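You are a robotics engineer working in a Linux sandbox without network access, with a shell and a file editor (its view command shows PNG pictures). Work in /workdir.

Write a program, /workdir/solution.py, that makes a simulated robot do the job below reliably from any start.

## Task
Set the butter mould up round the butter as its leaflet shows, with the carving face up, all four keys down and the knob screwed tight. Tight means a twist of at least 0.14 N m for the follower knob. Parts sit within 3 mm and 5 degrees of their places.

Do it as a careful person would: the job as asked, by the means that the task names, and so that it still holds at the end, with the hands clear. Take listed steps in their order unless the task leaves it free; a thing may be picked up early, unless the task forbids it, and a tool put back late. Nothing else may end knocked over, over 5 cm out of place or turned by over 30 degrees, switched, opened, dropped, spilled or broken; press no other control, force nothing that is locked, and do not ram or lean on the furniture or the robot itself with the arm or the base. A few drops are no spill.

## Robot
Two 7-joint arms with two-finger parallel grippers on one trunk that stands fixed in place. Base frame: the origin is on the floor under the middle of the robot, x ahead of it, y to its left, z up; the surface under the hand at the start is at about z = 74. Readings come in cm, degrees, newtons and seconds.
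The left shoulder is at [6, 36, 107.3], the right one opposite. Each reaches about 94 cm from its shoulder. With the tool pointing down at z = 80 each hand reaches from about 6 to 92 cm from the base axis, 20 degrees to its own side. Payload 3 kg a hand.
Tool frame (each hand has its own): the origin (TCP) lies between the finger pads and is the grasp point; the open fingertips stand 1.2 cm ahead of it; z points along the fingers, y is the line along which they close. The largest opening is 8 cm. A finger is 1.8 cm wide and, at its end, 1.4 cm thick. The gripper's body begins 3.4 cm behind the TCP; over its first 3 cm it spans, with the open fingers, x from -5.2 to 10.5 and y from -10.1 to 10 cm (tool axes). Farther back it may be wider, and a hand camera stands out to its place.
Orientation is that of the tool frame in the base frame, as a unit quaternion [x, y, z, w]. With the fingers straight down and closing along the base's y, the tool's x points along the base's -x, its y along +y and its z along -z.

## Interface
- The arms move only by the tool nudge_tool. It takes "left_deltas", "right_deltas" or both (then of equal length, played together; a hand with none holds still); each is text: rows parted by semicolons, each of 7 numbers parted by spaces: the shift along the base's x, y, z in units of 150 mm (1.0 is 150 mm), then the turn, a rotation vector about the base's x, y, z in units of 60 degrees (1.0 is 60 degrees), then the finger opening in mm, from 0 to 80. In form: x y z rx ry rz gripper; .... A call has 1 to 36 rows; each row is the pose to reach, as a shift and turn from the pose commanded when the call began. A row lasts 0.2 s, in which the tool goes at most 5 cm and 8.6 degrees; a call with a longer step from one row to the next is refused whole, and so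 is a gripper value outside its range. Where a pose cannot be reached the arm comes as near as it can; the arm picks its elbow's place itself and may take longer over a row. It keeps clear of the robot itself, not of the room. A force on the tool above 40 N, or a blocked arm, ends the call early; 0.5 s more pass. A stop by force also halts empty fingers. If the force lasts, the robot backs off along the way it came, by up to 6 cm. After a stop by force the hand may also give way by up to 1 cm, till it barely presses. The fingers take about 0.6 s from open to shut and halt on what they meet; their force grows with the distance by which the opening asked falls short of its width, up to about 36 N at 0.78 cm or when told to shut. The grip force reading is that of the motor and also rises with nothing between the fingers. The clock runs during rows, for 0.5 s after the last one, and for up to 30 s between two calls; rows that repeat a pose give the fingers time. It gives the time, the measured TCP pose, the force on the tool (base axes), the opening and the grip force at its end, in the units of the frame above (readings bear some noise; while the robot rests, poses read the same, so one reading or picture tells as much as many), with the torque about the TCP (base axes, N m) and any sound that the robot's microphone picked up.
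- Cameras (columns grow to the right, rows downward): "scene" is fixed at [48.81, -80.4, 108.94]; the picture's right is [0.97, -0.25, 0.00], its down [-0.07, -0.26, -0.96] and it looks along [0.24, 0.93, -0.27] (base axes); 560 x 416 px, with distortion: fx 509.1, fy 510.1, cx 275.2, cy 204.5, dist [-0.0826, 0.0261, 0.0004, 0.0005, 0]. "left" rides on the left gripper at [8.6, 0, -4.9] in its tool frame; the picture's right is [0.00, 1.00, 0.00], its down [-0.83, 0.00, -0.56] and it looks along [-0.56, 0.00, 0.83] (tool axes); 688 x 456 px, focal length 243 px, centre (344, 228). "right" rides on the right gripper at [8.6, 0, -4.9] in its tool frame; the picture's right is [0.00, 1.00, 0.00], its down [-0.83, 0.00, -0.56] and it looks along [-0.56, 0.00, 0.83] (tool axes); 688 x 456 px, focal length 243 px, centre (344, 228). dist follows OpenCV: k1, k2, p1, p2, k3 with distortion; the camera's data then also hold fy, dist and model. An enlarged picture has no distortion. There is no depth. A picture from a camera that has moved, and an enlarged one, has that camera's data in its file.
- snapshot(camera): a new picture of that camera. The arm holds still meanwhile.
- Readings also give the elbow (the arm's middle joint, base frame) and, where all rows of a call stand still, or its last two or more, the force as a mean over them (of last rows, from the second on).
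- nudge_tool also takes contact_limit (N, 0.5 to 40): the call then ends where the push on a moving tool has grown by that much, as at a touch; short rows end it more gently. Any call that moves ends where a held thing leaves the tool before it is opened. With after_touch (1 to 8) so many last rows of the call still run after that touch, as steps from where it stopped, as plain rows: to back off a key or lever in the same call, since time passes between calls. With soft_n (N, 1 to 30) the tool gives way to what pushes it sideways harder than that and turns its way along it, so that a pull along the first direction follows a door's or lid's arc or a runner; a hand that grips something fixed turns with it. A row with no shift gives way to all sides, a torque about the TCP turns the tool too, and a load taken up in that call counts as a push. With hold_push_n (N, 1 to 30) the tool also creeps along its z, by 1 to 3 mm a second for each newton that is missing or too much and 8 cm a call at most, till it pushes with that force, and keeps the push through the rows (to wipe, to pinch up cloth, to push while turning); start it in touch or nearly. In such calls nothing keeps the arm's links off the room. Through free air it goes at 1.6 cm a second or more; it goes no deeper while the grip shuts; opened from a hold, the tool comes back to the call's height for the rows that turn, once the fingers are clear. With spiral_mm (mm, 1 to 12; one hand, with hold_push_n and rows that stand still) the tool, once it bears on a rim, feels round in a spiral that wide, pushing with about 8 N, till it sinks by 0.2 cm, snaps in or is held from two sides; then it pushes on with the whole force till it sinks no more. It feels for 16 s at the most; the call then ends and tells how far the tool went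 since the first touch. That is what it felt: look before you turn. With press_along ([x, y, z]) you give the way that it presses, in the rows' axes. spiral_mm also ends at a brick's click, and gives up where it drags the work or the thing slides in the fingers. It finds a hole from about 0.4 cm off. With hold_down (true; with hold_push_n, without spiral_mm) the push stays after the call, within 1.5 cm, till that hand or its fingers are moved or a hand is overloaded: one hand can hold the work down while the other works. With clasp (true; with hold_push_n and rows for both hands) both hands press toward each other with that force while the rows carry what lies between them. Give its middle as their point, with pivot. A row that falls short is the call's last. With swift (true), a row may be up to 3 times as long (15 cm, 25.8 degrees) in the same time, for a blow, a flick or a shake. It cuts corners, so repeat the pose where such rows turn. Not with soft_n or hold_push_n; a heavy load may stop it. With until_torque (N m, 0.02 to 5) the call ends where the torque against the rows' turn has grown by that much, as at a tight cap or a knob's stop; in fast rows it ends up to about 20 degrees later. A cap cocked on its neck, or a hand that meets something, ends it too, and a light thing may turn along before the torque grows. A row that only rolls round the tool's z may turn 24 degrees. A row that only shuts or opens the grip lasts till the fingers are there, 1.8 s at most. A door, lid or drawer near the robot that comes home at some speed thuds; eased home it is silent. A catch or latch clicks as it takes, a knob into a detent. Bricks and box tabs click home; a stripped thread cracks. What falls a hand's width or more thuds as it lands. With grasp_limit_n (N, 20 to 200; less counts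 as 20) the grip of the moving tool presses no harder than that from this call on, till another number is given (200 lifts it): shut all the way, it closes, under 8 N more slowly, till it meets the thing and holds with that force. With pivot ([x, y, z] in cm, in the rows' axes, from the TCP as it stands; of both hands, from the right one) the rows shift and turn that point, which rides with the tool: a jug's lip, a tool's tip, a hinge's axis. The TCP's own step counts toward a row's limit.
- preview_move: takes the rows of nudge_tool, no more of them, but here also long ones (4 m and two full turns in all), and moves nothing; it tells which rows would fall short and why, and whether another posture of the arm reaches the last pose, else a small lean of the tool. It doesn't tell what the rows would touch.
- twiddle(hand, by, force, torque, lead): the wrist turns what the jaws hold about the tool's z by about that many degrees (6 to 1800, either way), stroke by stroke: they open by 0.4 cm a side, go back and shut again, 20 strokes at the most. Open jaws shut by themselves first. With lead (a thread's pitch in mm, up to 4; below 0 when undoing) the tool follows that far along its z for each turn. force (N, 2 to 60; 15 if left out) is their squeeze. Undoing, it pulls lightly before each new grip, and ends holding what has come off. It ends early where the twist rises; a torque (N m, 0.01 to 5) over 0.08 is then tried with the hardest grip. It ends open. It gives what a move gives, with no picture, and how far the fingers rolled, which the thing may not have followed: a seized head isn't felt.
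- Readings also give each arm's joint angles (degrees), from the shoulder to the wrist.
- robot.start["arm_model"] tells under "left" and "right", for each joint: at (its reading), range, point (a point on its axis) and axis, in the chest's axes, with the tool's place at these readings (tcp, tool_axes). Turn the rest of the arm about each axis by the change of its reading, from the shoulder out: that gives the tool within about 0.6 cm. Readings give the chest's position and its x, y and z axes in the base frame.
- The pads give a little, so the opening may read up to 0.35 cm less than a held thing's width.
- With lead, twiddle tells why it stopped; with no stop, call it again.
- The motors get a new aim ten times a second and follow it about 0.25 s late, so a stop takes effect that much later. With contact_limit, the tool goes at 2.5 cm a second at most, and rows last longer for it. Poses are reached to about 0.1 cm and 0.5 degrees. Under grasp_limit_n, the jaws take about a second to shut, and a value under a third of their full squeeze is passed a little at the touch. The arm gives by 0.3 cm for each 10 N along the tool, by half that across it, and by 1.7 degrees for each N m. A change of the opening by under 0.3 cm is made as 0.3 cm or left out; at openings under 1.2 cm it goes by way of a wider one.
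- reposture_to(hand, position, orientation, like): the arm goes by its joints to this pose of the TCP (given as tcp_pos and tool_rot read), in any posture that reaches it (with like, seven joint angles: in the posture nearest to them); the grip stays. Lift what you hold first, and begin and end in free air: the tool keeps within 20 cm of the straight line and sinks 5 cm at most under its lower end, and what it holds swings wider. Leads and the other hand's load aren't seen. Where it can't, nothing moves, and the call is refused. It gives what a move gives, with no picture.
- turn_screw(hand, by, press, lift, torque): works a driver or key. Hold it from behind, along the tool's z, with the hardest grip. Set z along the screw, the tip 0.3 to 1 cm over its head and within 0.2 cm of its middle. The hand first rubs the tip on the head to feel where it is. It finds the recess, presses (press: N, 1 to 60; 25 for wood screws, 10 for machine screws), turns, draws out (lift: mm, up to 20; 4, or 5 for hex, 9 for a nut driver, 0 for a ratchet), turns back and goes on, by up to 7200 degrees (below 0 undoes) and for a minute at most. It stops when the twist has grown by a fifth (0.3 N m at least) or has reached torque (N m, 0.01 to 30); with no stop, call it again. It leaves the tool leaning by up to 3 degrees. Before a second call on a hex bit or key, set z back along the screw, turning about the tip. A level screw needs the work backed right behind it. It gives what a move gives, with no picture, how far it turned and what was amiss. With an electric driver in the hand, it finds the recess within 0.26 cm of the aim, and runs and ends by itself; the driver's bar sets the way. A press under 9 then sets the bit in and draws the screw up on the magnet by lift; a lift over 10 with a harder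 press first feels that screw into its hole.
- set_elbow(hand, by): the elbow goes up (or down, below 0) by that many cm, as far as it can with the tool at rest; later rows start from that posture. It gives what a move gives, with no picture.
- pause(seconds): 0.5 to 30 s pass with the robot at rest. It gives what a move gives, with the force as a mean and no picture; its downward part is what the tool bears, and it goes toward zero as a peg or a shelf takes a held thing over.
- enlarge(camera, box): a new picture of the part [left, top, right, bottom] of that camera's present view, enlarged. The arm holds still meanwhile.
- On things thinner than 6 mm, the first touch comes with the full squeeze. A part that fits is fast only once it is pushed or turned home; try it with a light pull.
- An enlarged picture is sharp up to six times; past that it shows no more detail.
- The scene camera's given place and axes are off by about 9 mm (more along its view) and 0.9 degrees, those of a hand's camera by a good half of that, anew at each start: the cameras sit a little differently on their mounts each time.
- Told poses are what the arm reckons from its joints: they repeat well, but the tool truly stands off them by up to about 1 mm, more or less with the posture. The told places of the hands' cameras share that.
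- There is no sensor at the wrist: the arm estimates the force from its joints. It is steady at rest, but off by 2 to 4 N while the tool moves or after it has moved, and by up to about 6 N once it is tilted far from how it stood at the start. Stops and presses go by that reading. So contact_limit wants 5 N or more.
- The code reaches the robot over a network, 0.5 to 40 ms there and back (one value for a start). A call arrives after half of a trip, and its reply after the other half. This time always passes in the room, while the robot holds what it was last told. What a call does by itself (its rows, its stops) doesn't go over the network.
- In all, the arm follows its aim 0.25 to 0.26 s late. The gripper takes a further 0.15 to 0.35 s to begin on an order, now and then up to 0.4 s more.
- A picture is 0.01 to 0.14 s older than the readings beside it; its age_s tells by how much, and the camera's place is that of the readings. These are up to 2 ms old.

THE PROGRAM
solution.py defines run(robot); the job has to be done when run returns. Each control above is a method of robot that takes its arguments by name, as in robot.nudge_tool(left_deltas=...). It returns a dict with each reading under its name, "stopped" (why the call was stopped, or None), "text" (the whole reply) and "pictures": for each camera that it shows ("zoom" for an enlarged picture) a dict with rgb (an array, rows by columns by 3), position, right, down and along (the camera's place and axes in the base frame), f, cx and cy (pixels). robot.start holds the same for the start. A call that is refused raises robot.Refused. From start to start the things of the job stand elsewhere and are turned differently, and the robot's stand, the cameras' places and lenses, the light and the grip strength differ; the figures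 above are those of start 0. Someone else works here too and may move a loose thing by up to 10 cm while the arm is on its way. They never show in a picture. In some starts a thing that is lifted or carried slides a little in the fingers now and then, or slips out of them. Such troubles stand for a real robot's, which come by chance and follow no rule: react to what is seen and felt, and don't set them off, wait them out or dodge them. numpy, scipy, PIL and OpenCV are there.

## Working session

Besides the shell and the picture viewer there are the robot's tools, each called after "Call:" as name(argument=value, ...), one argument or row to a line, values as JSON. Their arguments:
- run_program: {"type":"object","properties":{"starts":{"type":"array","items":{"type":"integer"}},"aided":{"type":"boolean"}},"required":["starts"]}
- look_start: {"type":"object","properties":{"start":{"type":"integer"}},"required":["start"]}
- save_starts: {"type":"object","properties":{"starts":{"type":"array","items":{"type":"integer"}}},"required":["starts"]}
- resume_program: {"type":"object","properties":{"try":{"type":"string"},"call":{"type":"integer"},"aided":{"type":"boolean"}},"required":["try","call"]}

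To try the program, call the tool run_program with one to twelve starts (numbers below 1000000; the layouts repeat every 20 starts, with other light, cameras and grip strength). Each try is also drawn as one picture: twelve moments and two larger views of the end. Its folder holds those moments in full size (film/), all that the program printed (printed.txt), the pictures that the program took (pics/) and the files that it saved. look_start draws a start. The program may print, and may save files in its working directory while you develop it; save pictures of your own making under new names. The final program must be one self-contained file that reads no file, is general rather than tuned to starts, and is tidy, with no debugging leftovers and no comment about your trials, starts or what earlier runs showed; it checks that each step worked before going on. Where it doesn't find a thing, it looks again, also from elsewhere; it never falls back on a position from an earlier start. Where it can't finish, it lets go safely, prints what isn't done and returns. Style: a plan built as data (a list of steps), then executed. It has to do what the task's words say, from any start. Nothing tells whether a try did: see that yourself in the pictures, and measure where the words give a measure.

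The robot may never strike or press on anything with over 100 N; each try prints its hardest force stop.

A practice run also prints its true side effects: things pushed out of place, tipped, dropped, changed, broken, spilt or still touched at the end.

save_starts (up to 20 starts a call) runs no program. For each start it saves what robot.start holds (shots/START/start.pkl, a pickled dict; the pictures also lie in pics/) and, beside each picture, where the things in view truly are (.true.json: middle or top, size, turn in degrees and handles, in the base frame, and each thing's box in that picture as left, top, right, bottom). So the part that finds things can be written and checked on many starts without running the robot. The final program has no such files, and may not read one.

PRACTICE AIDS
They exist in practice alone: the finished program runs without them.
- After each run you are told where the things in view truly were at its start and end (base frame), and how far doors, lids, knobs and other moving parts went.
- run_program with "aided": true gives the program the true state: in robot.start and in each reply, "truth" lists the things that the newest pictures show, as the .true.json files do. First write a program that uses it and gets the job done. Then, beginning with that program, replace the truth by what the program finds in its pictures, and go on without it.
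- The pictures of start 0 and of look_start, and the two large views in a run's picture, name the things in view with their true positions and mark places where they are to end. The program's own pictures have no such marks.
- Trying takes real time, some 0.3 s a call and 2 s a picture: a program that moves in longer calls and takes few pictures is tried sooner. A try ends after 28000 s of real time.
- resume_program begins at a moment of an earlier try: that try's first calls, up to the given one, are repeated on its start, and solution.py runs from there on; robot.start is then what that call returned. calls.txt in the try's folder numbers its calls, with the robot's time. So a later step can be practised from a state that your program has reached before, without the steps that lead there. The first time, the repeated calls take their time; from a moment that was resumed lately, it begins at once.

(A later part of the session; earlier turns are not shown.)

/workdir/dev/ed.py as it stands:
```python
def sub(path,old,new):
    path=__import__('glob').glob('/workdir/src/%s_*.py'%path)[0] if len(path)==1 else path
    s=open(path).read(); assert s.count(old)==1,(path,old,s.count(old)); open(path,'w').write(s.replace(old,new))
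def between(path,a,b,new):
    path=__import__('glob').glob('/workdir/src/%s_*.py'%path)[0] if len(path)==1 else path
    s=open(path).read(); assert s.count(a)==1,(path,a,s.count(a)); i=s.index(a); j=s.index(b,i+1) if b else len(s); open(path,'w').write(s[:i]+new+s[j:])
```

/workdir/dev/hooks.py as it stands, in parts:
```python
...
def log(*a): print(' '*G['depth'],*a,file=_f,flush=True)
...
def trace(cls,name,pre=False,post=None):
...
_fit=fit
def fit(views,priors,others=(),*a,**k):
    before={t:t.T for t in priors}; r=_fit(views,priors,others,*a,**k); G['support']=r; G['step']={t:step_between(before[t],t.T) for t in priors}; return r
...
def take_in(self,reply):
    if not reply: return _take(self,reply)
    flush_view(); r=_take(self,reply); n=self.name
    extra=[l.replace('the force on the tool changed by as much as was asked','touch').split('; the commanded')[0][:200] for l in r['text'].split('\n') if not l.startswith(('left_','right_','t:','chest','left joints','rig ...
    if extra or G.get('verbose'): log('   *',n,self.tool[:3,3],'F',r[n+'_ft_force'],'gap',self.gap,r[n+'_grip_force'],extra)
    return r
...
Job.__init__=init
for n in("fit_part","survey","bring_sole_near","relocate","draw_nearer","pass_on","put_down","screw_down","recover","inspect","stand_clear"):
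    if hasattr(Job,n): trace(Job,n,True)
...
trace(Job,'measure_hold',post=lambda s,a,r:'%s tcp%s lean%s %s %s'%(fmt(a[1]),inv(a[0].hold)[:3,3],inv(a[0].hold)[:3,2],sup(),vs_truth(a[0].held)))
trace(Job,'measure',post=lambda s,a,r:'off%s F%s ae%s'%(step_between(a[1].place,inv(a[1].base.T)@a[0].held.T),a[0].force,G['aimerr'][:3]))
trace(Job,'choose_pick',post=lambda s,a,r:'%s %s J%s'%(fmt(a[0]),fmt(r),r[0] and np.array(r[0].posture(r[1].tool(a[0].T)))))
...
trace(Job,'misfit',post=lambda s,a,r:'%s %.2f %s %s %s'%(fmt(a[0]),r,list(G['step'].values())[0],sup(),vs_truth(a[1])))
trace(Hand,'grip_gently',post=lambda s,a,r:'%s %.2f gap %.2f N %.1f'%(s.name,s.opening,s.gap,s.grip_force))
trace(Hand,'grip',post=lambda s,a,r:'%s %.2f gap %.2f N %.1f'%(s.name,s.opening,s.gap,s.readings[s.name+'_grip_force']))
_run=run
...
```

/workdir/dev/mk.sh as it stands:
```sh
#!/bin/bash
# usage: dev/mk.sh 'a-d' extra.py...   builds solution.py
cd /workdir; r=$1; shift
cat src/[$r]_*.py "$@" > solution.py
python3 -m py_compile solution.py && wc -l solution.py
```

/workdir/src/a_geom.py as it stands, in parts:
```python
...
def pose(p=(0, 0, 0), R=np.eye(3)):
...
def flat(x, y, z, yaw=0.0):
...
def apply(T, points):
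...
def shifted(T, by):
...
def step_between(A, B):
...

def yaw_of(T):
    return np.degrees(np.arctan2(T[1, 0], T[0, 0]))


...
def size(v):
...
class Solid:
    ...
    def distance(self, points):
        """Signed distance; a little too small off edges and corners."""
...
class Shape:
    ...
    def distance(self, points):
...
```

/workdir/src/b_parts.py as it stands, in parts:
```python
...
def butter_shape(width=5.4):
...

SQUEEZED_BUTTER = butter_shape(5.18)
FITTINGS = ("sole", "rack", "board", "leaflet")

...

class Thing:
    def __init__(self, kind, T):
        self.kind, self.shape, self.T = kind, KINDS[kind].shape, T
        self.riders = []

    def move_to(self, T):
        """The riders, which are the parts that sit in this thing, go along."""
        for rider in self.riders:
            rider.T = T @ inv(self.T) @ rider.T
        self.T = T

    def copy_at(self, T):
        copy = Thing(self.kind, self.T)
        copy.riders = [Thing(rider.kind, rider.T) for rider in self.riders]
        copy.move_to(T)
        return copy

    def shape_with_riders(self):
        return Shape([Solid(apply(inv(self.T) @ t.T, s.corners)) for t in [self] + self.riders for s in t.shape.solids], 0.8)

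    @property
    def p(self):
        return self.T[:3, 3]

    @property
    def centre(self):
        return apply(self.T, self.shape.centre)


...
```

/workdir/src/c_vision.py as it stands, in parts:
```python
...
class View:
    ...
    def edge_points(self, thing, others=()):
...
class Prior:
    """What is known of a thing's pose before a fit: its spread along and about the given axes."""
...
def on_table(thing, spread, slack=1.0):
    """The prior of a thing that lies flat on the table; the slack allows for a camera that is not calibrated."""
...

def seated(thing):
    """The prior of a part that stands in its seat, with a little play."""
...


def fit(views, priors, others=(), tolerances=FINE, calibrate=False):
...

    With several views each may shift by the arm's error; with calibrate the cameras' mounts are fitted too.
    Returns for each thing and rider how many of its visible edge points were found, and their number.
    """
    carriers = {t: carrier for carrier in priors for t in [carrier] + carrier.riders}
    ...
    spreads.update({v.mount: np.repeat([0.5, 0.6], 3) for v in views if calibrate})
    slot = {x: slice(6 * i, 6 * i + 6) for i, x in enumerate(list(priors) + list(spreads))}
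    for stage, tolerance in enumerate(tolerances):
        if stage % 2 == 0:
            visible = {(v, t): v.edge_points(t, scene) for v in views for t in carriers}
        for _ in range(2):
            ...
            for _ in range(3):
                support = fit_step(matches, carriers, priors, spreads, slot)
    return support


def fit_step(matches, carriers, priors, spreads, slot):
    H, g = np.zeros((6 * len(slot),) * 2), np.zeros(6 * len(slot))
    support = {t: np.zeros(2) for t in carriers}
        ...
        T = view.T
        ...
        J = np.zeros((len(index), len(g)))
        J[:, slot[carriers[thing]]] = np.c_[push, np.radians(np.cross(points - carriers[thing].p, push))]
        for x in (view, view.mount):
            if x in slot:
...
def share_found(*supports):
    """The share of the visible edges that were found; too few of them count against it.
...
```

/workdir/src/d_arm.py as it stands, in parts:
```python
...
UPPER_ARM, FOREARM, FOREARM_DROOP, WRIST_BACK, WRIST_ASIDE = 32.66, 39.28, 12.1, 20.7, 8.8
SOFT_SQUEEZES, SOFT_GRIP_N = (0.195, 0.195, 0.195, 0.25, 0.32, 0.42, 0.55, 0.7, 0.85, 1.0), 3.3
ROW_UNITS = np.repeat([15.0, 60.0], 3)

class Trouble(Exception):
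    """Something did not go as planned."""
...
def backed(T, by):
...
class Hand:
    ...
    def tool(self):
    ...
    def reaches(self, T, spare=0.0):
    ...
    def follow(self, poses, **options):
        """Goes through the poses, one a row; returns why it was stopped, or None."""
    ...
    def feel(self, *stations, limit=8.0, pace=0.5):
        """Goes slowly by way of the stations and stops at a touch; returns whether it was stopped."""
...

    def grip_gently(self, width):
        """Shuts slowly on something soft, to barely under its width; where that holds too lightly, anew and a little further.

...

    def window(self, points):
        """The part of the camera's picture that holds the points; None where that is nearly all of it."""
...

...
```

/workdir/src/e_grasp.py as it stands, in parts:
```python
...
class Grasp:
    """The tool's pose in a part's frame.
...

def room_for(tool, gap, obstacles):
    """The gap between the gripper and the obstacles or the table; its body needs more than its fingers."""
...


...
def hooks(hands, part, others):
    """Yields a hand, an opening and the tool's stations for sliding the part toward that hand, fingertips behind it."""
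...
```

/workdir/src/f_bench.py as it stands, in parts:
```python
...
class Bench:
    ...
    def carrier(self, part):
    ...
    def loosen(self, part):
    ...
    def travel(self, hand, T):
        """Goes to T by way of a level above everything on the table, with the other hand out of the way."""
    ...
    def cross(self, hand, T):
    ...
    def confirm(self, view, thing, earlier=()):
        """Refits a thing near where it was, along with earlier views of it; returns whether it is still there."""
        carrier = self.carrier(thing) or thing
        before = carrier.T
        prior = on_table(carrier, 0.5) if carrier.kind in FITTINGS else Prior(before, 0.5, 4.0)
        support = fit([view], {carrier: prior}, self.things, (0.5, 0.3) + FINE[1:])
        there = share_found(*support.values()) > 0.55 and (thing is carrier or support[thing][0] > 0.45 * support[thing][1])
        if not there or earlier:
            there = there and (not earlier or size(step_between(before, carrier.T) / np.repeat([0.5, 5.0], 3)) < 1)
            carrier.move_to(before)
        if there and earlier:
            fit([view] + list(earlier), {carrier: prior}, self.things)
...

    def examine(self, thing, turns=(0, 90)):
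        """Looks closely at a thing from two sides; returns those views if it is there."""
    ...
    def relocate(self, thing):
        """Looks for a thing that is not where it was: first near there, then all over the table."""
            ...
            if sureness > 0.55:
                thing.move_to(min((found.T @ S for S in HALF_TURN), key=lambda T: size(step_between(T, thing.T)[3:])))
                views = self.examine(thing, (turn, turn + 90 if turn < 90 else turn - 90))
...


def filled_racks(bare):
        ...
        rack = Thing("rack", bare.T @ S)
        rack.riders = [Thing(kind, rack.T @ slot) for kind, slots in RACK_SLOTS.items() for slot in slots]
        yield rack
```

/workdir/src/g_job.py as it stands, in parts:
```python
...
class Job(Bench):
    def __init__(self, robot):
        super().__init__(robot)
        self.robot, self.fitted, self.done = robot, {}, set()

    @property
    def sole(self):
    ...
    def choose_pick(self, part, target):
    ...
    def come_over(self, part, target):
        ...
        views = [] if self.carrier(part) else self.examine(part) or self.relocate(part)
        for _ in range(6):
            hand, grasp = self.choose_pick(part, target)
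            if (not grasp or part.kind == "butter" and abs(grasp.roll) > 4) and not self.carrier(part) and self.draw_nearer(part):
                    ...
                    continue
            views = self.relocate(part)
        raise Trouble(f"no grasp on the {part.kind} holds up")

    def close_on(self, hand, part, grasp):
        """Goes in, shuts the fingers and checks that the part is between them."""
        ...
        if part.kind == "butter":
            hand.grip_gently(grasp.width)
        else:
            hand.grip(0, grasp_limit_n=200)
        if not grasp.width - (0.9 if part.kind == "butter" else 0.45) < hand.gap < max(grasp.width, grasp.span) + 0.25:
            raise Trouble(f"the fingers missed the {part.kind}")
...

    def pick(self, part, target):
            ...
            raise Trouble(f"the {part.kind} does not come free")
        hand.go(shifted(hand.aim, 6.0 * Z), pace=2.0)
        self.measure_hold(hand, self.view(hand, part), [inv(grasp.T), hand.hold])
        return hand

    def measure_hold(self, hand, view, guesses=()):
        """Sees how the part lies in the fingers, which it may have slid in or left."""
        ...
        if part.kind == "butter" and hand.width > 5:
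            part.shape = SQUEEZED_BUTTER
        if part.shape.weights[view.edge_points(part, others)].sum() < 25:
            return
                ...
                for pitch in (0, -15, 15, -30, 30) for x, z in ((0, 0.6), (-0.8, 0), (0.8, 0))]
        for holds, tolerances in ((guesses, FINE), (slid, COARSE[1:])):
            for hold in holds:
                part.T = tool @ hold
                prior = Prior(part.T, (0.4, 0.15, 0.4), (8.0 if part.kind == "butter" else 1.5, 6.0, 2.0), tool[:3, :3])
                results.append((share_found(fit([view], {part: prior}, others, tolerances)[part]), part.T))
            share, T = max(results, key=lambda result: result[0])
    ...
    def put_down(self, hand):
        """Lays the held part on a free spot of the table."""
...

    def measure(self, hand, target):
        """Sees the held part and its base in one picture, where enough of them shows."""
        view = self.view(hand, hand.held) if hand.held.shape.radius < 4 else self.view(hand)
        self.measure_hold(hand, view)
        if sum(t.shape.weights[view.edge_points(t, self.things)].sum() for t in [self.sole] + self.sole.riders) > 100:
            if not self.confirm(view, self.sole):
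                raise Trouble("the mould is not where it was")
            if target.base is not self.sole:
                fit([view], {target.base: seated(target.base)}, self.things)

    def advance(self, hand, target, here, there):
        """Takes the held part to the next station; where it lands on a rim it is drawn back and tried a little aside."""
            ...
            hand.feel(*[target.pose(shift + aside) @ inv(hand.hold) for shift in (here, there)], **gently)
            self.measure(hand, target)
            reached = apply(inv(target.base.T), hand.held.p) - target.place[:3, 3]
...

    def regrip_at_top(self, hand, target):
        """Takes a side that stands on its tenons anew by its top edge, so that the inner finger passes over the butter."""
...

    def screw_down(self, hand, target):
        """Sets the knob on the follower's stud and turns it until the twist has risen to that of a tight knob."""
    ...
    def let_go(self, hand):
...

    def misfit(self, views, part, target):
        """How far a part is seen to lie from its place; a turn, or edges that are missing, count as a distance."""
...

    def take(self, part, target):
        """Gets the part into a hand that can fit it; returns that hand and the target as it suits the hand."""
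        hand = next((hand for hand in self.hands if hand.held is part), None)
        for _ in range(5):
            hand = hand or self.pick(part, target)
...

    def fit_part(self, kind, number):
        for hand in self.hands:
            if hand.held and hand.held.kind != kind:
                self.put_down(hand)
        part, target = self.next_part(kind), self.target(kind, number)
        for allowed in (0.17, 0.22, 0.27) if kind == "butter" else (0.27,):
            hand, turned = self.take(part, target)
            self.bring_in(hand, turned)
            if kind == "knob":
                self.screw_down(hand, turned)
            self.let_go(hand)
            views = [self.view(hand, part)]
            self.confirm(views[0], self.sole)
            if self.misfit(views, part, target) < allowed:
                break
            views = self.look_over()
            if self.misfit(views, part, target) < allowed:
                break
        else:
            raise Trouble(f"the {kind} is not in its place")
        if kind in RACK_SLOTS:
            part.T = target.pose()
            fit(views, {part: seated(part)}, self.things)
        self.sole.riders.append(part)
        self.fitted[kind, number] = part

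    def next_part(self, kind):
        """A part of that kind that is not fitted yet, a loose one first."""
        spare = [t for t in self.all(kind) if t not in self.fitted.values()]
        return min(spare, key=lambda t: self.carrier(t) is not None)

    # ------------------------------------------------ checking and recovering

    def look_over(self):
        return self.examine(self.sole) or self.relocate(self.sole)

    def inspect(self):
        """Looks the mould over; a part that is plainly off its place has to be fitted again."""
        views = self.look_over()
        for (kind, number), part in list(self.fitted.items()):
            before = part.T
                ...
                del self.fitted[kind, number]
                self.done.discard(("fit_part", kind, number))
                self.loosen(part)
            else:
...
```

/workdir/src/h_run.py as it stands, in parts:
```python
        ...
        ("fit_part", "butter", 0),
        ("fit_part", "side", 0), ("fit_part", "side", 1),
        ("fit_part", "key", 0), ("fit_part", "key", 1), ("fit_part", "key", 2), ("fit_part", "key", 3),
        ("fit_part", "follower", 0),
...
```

```bash
cd /workdir
python3 - <<'E'
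exec(open('/workdir/dev/ed.py').read())
# ---- parts
sub('b','SQUEEZED_BUTTER = butter_shape(5.18)\n','')
sub('b','''

class Thing:
    def __init__(self, kind, T):
        self.kind, self.shape, self.T = kind, KINDS[kind].shape, T
        self.riders = []

    def move_to(self, T):
        """The riders, which are the parts that sit in this thing, go along."""
''','''
# How far a part may shift and turn in its seat, along and about its own axes.
PLAY = {"end": ((0.03, 0.03, 0.01), (0.1, 1.5, 0.3)),
        "plate": ((0.07, 0.07, 0.01), (0.05, 0.05, 0.7)),
        "butter": ((0.12, 0.12, 0.02), (0.05, 0.05, 1.0)),
        "side": ((0.12, 0.06, 0.01), (1.0, 0.05, 0.3)),
        "key": ((0.1, 0.1, 0.02), (4.0, 4.0, 2.0)),
        "follower": ((0.1, 0.1, 0.04), (0.2, 0.2, 1.0)),
        "knob": ((0.12, 0.12, 0.05), (0.5, 0.5, 0.01))}


class Thing:
    def __init__(self, kind, T):
        self.kind, self.shape, self.T = kind, KINDS[kind].shape, T
        self.riders, self.seat = [], None

    def carry(self, part, seat):
        """Makes a rider of the part: one that sits in this thing, near the seat (a pose in this thing's frame)."""
        part.seat = seat
        if part not in self.riders:
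            self.riders.append(part)

    def move_to(self, T):
''')
sub('b','''        copy.riders = [Thing(rider.kind, rider.T) for rider in self.riders]
''','''        for rider in self.riders:
            copy.carry(Thing(rider.kind, rider.T), rider.seat)
''')
sub('a','''def yaw_of(T):''','''def turned_like(T, other):
    """T, or T turned half round its own z, whichever is nearer to the other pose."""
    return min((T, T @ flat(0, 0, 0, 180)), key=lambda P: size(step_between(P, other)[3:]))


def yaw_of(T):''')
# ---- vision
between('c','def seated(thing):','def fit(','''def seated(rider, carrier):
    seat = carrier.T @ rider.seat
    return Prior(seat, *PLAY[rider.kind], seat[:3, :3])


''')
sub('c','''    With several views each may shift by the arm's error; with calibrate the cameras' mounts are fitted too.
''','''    With several views each may shift by the arm's error; with calibrate the cameras' mounts are fitted too.
    Once those are known, the riders may move within their play.
''')
sub('c','''    slot = {x: slice(6 * i, 6 * i + 6) for i, x in enumerate(list(priors) + list(spreads))}
    for stage, tolerance in enumerate(tolerances):
''','''    for stage, tolerance in enumerate(tolerances):
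        playing = [t for t in carriers if t not in priors and views[0].mount.known and tolerance <= 0.5]
''')
sub('c','''                support = fit_step(matches, carriers, priors, spreads, slot)
''','''                support = fit_step(matches, carriers, {t: seated(t, carriers[t]) for t in playing} | priors, spreads)
''')
sub('c','''def fit_step(matches, carriers, priors, spreads, slot):
''','''def fit_step(matches, carriers, priors, spreads):
    slot = {x: slice(6 * i, 6 * i + 6) for i, x in enumerate(list(priors) + list(spreads))}
''')
sub('c','''        J[:, slot[carriers[thing]]] = np.c_[push, np.radians(np.cross(points - carriers[thing].p, push))]
''','''        for x in (thing, carriers[thing]):
            if x in slot:
                J[:, slot[x]] = np.c_[push, np.radians(np.cross(points - x.p, push))]
''')
# ---- arm
sub('d','SOFT_SQUEEZES, SOFT_GRIP_N = (0.195, 0.195, 0.195, 0.25, 0.32, 0.42, 0.55, 0.7, 0.85, 1.0), 3.3\n','LEAST_JAW_STEP, SOFT_GRIP_N = 0.31, 2.95\n')
between('d','    def grip_gently(','    def window(','''    def grip_gently(self, width, strength):
        """Shuts on something soft again and again, each time a hair further, until it holds.

        Jaws that are stopped well short of the opening asked answer with a crushing force. So the last stretch is the
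        least step that they make, and the squeeze long stays within what jaws of that strength reach without a stop.
        """
        at, safe = self.aim, np.interp(strength, (26, 41), (0.12, 0.2))
        squeezes = np.r_[0.0, np.arange(0.04, safe, 0.025), [safe] * (14 if strength > 27 else 3), safe + 0.008 * 1.35 ** np.arange(16)]
        for squeeze in squeezes:
            self.grip(width + 0.9, grasp_limit_n=20)
            for more, T in ((LEAST_JAW_STEP, backed(at, 0.2)), (0.0, at)):
                self.opening = width - squeeze + more
                self.follow([T])
                time.sleep(0.8)
            force = np.mean([self.take_in(self.robot.pause(seconds=0.5))[self.name + "_grip_force"] for _ in range(3)])
            if force > SOFT_GRIP_N and -0.2 < self.gap - self.opening < 0.06 and abs(self.grip_force - force) < 2:
                return
        raise Trouble("the fingers get no hold")

''')
# ---- bench
sub('f','''        before = carrier.T
        prior = on_table(carrier, 0.5) if carrier.kind in FITTINGS else Prior(before, 0.5, 4.0)
''','''        before = {t: t.T for t in [carrier] + carrier.riders}
        prior = on_table(carrier, 0.5) if carrier.kind in FITTINGS else Prior(carrier.T, 0.5, 4.0)
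''')
sub('f','''size(step_between(before, carrier.T) / np.repeat([0.5, 5.0], 3)) < 1)
            carrier.move_to(before)
''','''size(step_between(before[carrier], carrier.T) / np.repeat([0.5, 5.0], 3)) < 1)
            for t, T in before.items():
                t.T = T
''')
sub('f','thing.move_to(min((found.T @ S for S in HALF_TURN), key=lambda T: size(step_between(T, thing.T)[3:])))','thing.move_to(turned_like(found.T, thing.T))')
sub('f','''        rack.riders = [Thing(kind, rack.T @ slot) for kind, slots in RACK_SLOTS.items() for slot in slots]
''','''        for kind, slots in RACK_SLOTS.items():
            for slot in slots:
                rack.carry(Thing(kind, rack.T @ slot), slot)
''')
# ---- job
sub('g','''        self.robot, self.fitted, self.done = robot, {}, set()
''','''        self.robot, self.fitted, self.done = robot, {}, set()
        self.strength = 30.0
''')
sub('g','''        for _ in range(6):
            hand, grasp = self.choose_pick(part, target)''','''        for attempt in range(6):
            hand, grasp = self.choose_pick(part, target)''')
sub('g','''            views = self.relocate(part)
        raise Trouble(f"no grasp''','''            if attempt > 1 and self.carrier(part):
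                self.loosen(part)
                views = self.examine(part) or self.relocate(part)
            else:
                views = self.relocate(part)
        raise Trouble(f"no grasp''')
sub('g','''            hand.grip_gently(grasp.width)
        else:
            hand.grip(0, grasp_limit_n=200)
''','''            hand.grip_gently(grasp.width, self.strength)
        elif grasp.roll:
            hand.grip(0, grasp_limit_n=20)
        else:
            hand.grip(0, grasp_limit_n=200)
            self.strength = hand.grip_force
''')
sub('g','''        hand.go(shifted(hand.aim, 6.0 * Z), pace=2.0)
        self.measure_hold(hand, self.view(hand, part), [inv(grasp.T), hand.hold])
''','''        if grasp.roll and part.kind != "butter":
            hand.grip(0, grasp_limit_n=200)
        hand.go(shifted(hand.aim, 6.0 * Z), pace=2.0)
        slanted = hand.gap > grasp.width + 0.05 or not grasp.roll
        self.measure_hold(hand, self.view(hand, part), [inv(grasp.T)] + [hand.hold] * slanted)
''')
sub('g','''            part.shape = SQUEEZED_BUTTER
''','''            part.shape = butter_shape(hand.gap)
''')
sub('g','''        for holds, tolerances in ((guesses, FINE), (slid, COARSE[1:])):''','''        shifts, turns = (0.05 if part.kind == "side" else 0.4, 0.15, 0.4), (8.0 if part.kind == "butter" else 1.5, 6.0, 2.0)
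        for holds, tolerances in ((guesses, FINE), (slid, COARSE[1:])):''')
sub('g','''                prior = Prior(part.T, (0.4, 0.15, 0.4), (8.0 if part.kind == "butter" else 1.5, 6.0, 2.0), tool[:3, :3])
''','''                prior = Prior(part.T, shifts, turns, tool[:3, :3])
''')
sub('g','''        if sum(t.shape.weights[view.edge_points(t, self.things)].sum() for t in [self.sole] + self.sole.riders) > 100:
            if not self.confirm(view, self.sole):
                raise Trouble("the mould is not where it was")
            if target.base is not self.sole:
                fit([view], {target.base: seated(target.base)}, self.things)
''','''        in_sight = sum(t.shape.weights[view.edge_points(t, self.things)].sum() for t in [self.sole] + self.sole.riders) > 100
        if in_sight and not self.confirm(view, self.sole):
            raise Trouble("the mould is not where it was")
''')
s=open('/workdir/src/g_job.py').read().replace('self.measure(hand, target)','self.measure(hand)').replace('def measure(self, hand, target):','def measure(self, hand):').replace('the held part and its base in one','the held part and the mould in one')
open('/workdir/src/g_job.py','w').write(s)
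between('g','    def regrip_at_top(','    def screw_down(','''    def go_through(self, hand, target, stations):
        """Takes the held part from station to station, correcting at each; in trouble it is drawn back to the last one."""
        for here, there in zip(stations, stations[1:]):
            try:
                self.advance(hand, target, here, there)
            except Trouble:
                if not hand.has_lost_hold:
                    hand.feel(target.pose(target.stations[-2] if there is target.stations[-1] else here) @ inv(hand.hold), limit=15)
                raise

    def bring_in(self, part, target, stations):
        """Fetches the part and takes it through the stations; returns the hand and the target as it suits the hand."""
        hand, turned = self.take(part, target)
        self.travel(hand, turned.pose(stations[0]) @ inv(hand.hold))
        self.measure(hand)
        self.go_through(hand, turned, stations)
        return hand, turned

''')
between('g','    def misfit(','    def take(','''    def misfit(self, views, part, target, start=None):
        """How far a part is seen to lie from its place; a turn, or edges that are missing, count as a distance."""
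        goal = target.pose()
        part.T = goal if start is None else start
        support = fit(views, {part: Prior(part.T, (0.3, 0.3, 0.005 if part.kind == "butter" else 0.3), 2.0)}, self.things)[part]
        middle = size(part.centre - apply(goal, part.shape.centre))
        return max(middle, 0.06 * size(step_between(goal, part.T)[3:]), 0.6 - 0.7 * share_found(support))

''')
sub('g','''        hand = next((hand for hand in self.hands if hand.held is part), None)
        for _ in range(5):''','''        for hand in self.hands:
            if hand.held and hand.held is not part:
                self.put_down(hand)
        hand = next((hand for hand in self.hands if hand.held), None)
        for _ in range(5):''')
between('g','    def fit_part(','    # ------------------------------------------------ checking','''    def fit_part(self, kind, number):
        part, target = self.next_part(kind), self.target(kind, number)
        for allowed in (0.17, 0.22, 0.27) if kind == "butter" else (0.27,):
            hand, turned = self.bring_in(part, target, target.stations[:-1] if kind == "knob" else target.stations)
            if kind == "knob":
                self.screw_down(hand, turned)
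            self.let_go(hand)
            view = self.view(hand, part)
            self.confirm(view, self.sole)
            if self.misfit([view], part, target) < allowed or self.misfit(self.look_over(), part, target) < allowed:
                return self.count_as_fitted(part, number)
        raise Trouble(f"the {kind} is not in its place")

    def hang_on_tenons(self, kind, number):
        """Stands a side on the sole with the tenons half through its slots."""
        side, target = self.next_part(kind), self.target(kind, number)
        hand, _ = self.bring_in(side, target, target.stations[:-1] + [target.midway])
        self.let_go(hand)
        side.T = turned_like(side.T, target.pose())
        self.sole.carry(side, shifted(target.place, target.midway * Y))

    def slide_home(self, kind, number):
        """Slides a side home by its top edge, so that the inner finger passes over the butter."""
        side, target = self.next_part(kind), self.target(kind, number)
        self.done.discard(("hang_on_tenons", kind, number))
        for allowed in (0.0, 0.15, 0.2, 0.27):
            if self.misfit(self.look_over(), side, target, side.T) < allowed:
                self.done.add(("hang_on_tenons", kind, number))
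                return self.count_as_fitted(side, number)
            self.sole.carry(side, inv(self.sole.T) @ side.T)
            options = [(hand, grasp) for grasp in top_edge_grasps() for hand in self.hands
                       if all(hand.reaches(grasp.tool(T)) for T in (side.T, shifted(side.T, 8 * Z), target.pose()))]
            if not options:
                raise Trouble("the side is out of reach")
            hand, grasp = options[0]
            hand.opening = grasp.width + 1.2
            self.travel(hand, backed(grasp.tool(side.T), 4.0))
            if not self.confirm(self.view(hand), side):
                raise Trouble("the side does not stand on its tenons")
            self.close_on(hand, side, grasp)
            self.go_through(hand, target, [target.midway, target.stations[-1]])
            self.let_go(hand)
            self.sole.carry(side, target.place)
        raise Trouble("the side is not in its place")

    def count_as_fitted(self, part, number):
        self.sole.carry(part, PLACES[part.kind][number])
        self.fitted[part.kind, number] = part

    def next_part(self, kind):
        """A part of that kind that is not fitted yet, one that has left the rack first."""
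        spare = [t for t in self.all(kind) if t not in self.fitted.values()]
        return min(spare, key=lambda t: self.carrier(t) not in (None, self.sole))

''')
sub('g','''                self.done.discard(("fit_part", kind, number))
''','''                self.done = {step for step in self.done if step[1:] != (kind, number)}
''')
sub('e','''def room_for(''','''def top_edge_grasps():
    for pitch, closing in itertools.product((0, -10, 10, -20, 20), (Y, -Y)):
        yield Grasp(pose((0, 0, 6.7 + abs(pitch) / 120), np.c_[np.cross(closing, -Z), closing, -Z] @ rot(Y, pitch)), 1.4, 0)


def room_for(''')
sub('h','''        ("fit_part", "side", 0), ("fit_part", "side", 1),
''','''        ("hang_on_tenons", "side", 0), ("slide_home", "side", 0),
        ("hang_on_tenons", "side", 1), ("slide_home", "side", 1),
''')
p='/workdir/dev/hooks.py'
sub(p,'for n in("fit_part",','for n in("hang_on_tenons","slide_home","fit_part",')
sub(p,"""trace(Job,'measure',post=lambda s,a,r:'off%s F%s ae%s'%(step_between(a[1].place,inv(a[1].base.T)@a[0].held.T),a[0].force,G['aimerr'][:3]))""",
"""_bring=Job.target
def target(s,k,n): G['target']=_bring(s,k,n); return G['target']
Job.target=target
def off(s,part):
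    t=G['target']; return step_between(t.place,turned_like(inv(t.base.T)@part.T,t.place))
trace(Job,'measure',post=lambda s,a,r:'off%s F%s ae%s'%(off(s,a[0].held),a[0].force,G['aimerr'][:3]))""")
sub(p,"""    if extra or G.get""","""    if G.get('soft') is not None and any('mean force' in k for k in r): G['soft'].append((self.opening,self.gap,self.grip_force))
    extra=[e for e in extra if not e.startswith('stops')]
    if extra or G.get""")
sub(p,"""trace(Hand,'grip_gently',post=lambda s,a,r:'%s %.2f gap %.2f N %.1f'%(s.name,s.opening,s.gap,s.grip_force))
trace(Hand,'grip',post""","""_gg=Hand.grip_gently
def gg(s,w,st):
    G['soft']=[]
    try: _gg(s,w,st)
    finally:
        a=np.array(G['soft']).reshape(-1,3,3).mean(1); G['soft']=None
        log('closings',' '.join('%.2f>%.2f/%.1f'%tuple(x) for x in a)); log('grip_gently',s.name,'n%d %.2f gap %.2f N %.1f'%(len(a),*a[-1]))
Hand.grip_gently=gg
_grip=Hand.grip
def grip(s,o,**k):
    _grip(s,o,**k)
    if G.get('soft') is None: log('grip %s %.2f gap %.2f N %.1f'%(s.name,s.opening,s.gap,s.grip_force))
Hand.grip=grip
#trace(Hand,'grip',post""")
E
grep -n "HALF_TURN\|seated\|SQUEEZED" src/*.py | cut -c1-110; dev/mk.sh a-h dev/hooks.py
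```

```text
src/c_vision.py:109:def seated(rider, carrier):
src/c_vision.py:132:                support = fit_step(matches, carriers, {t: seated(t, carriers[t]) for t in 
src/e_grasp.py:25:HALF_TURN = [flat(0, 0, 0, yaw) for yaw in (0, 180)]
src/e_grasp.py:26:SYMMETRIES = {kind: HALF_TURN for kind in PINCHES}
src/f_bench.py:188:    for S in HALF_TURN:
1928 solution.py
```

```bash
cd /workdir; ls; wc -l src/*.py; cat dev/mk.sh; ls runs | tail -8
```

```text
__pycache__
dev
leaflets.pkl
mont.py
pics
runs
shots
solution.py
src
start0
tab.py
truths.pkl
v
  224 src/a_geom.py
  173 src/b_parts.py
  338 src/c_vision.py
  214 src/d_arm.py
  223 src/e_grasp.py
  193 src/f_bench.py
  420 src/g_job.py
   38 src/h_run.py
 1823 total
#!/bin/bash
# usage: dev/mk.sh 'a-d' extra.py...   builds solution.py
cd /workdir; r=$1; shift
cat src/[$r]_*.py "$@" > solution.py
python3 -m py_compile solution.py && wc -l solution.py
045_start69
046_start62
047_start62
048_start69
049_start69
050_start69
051_start69
052_start54
```

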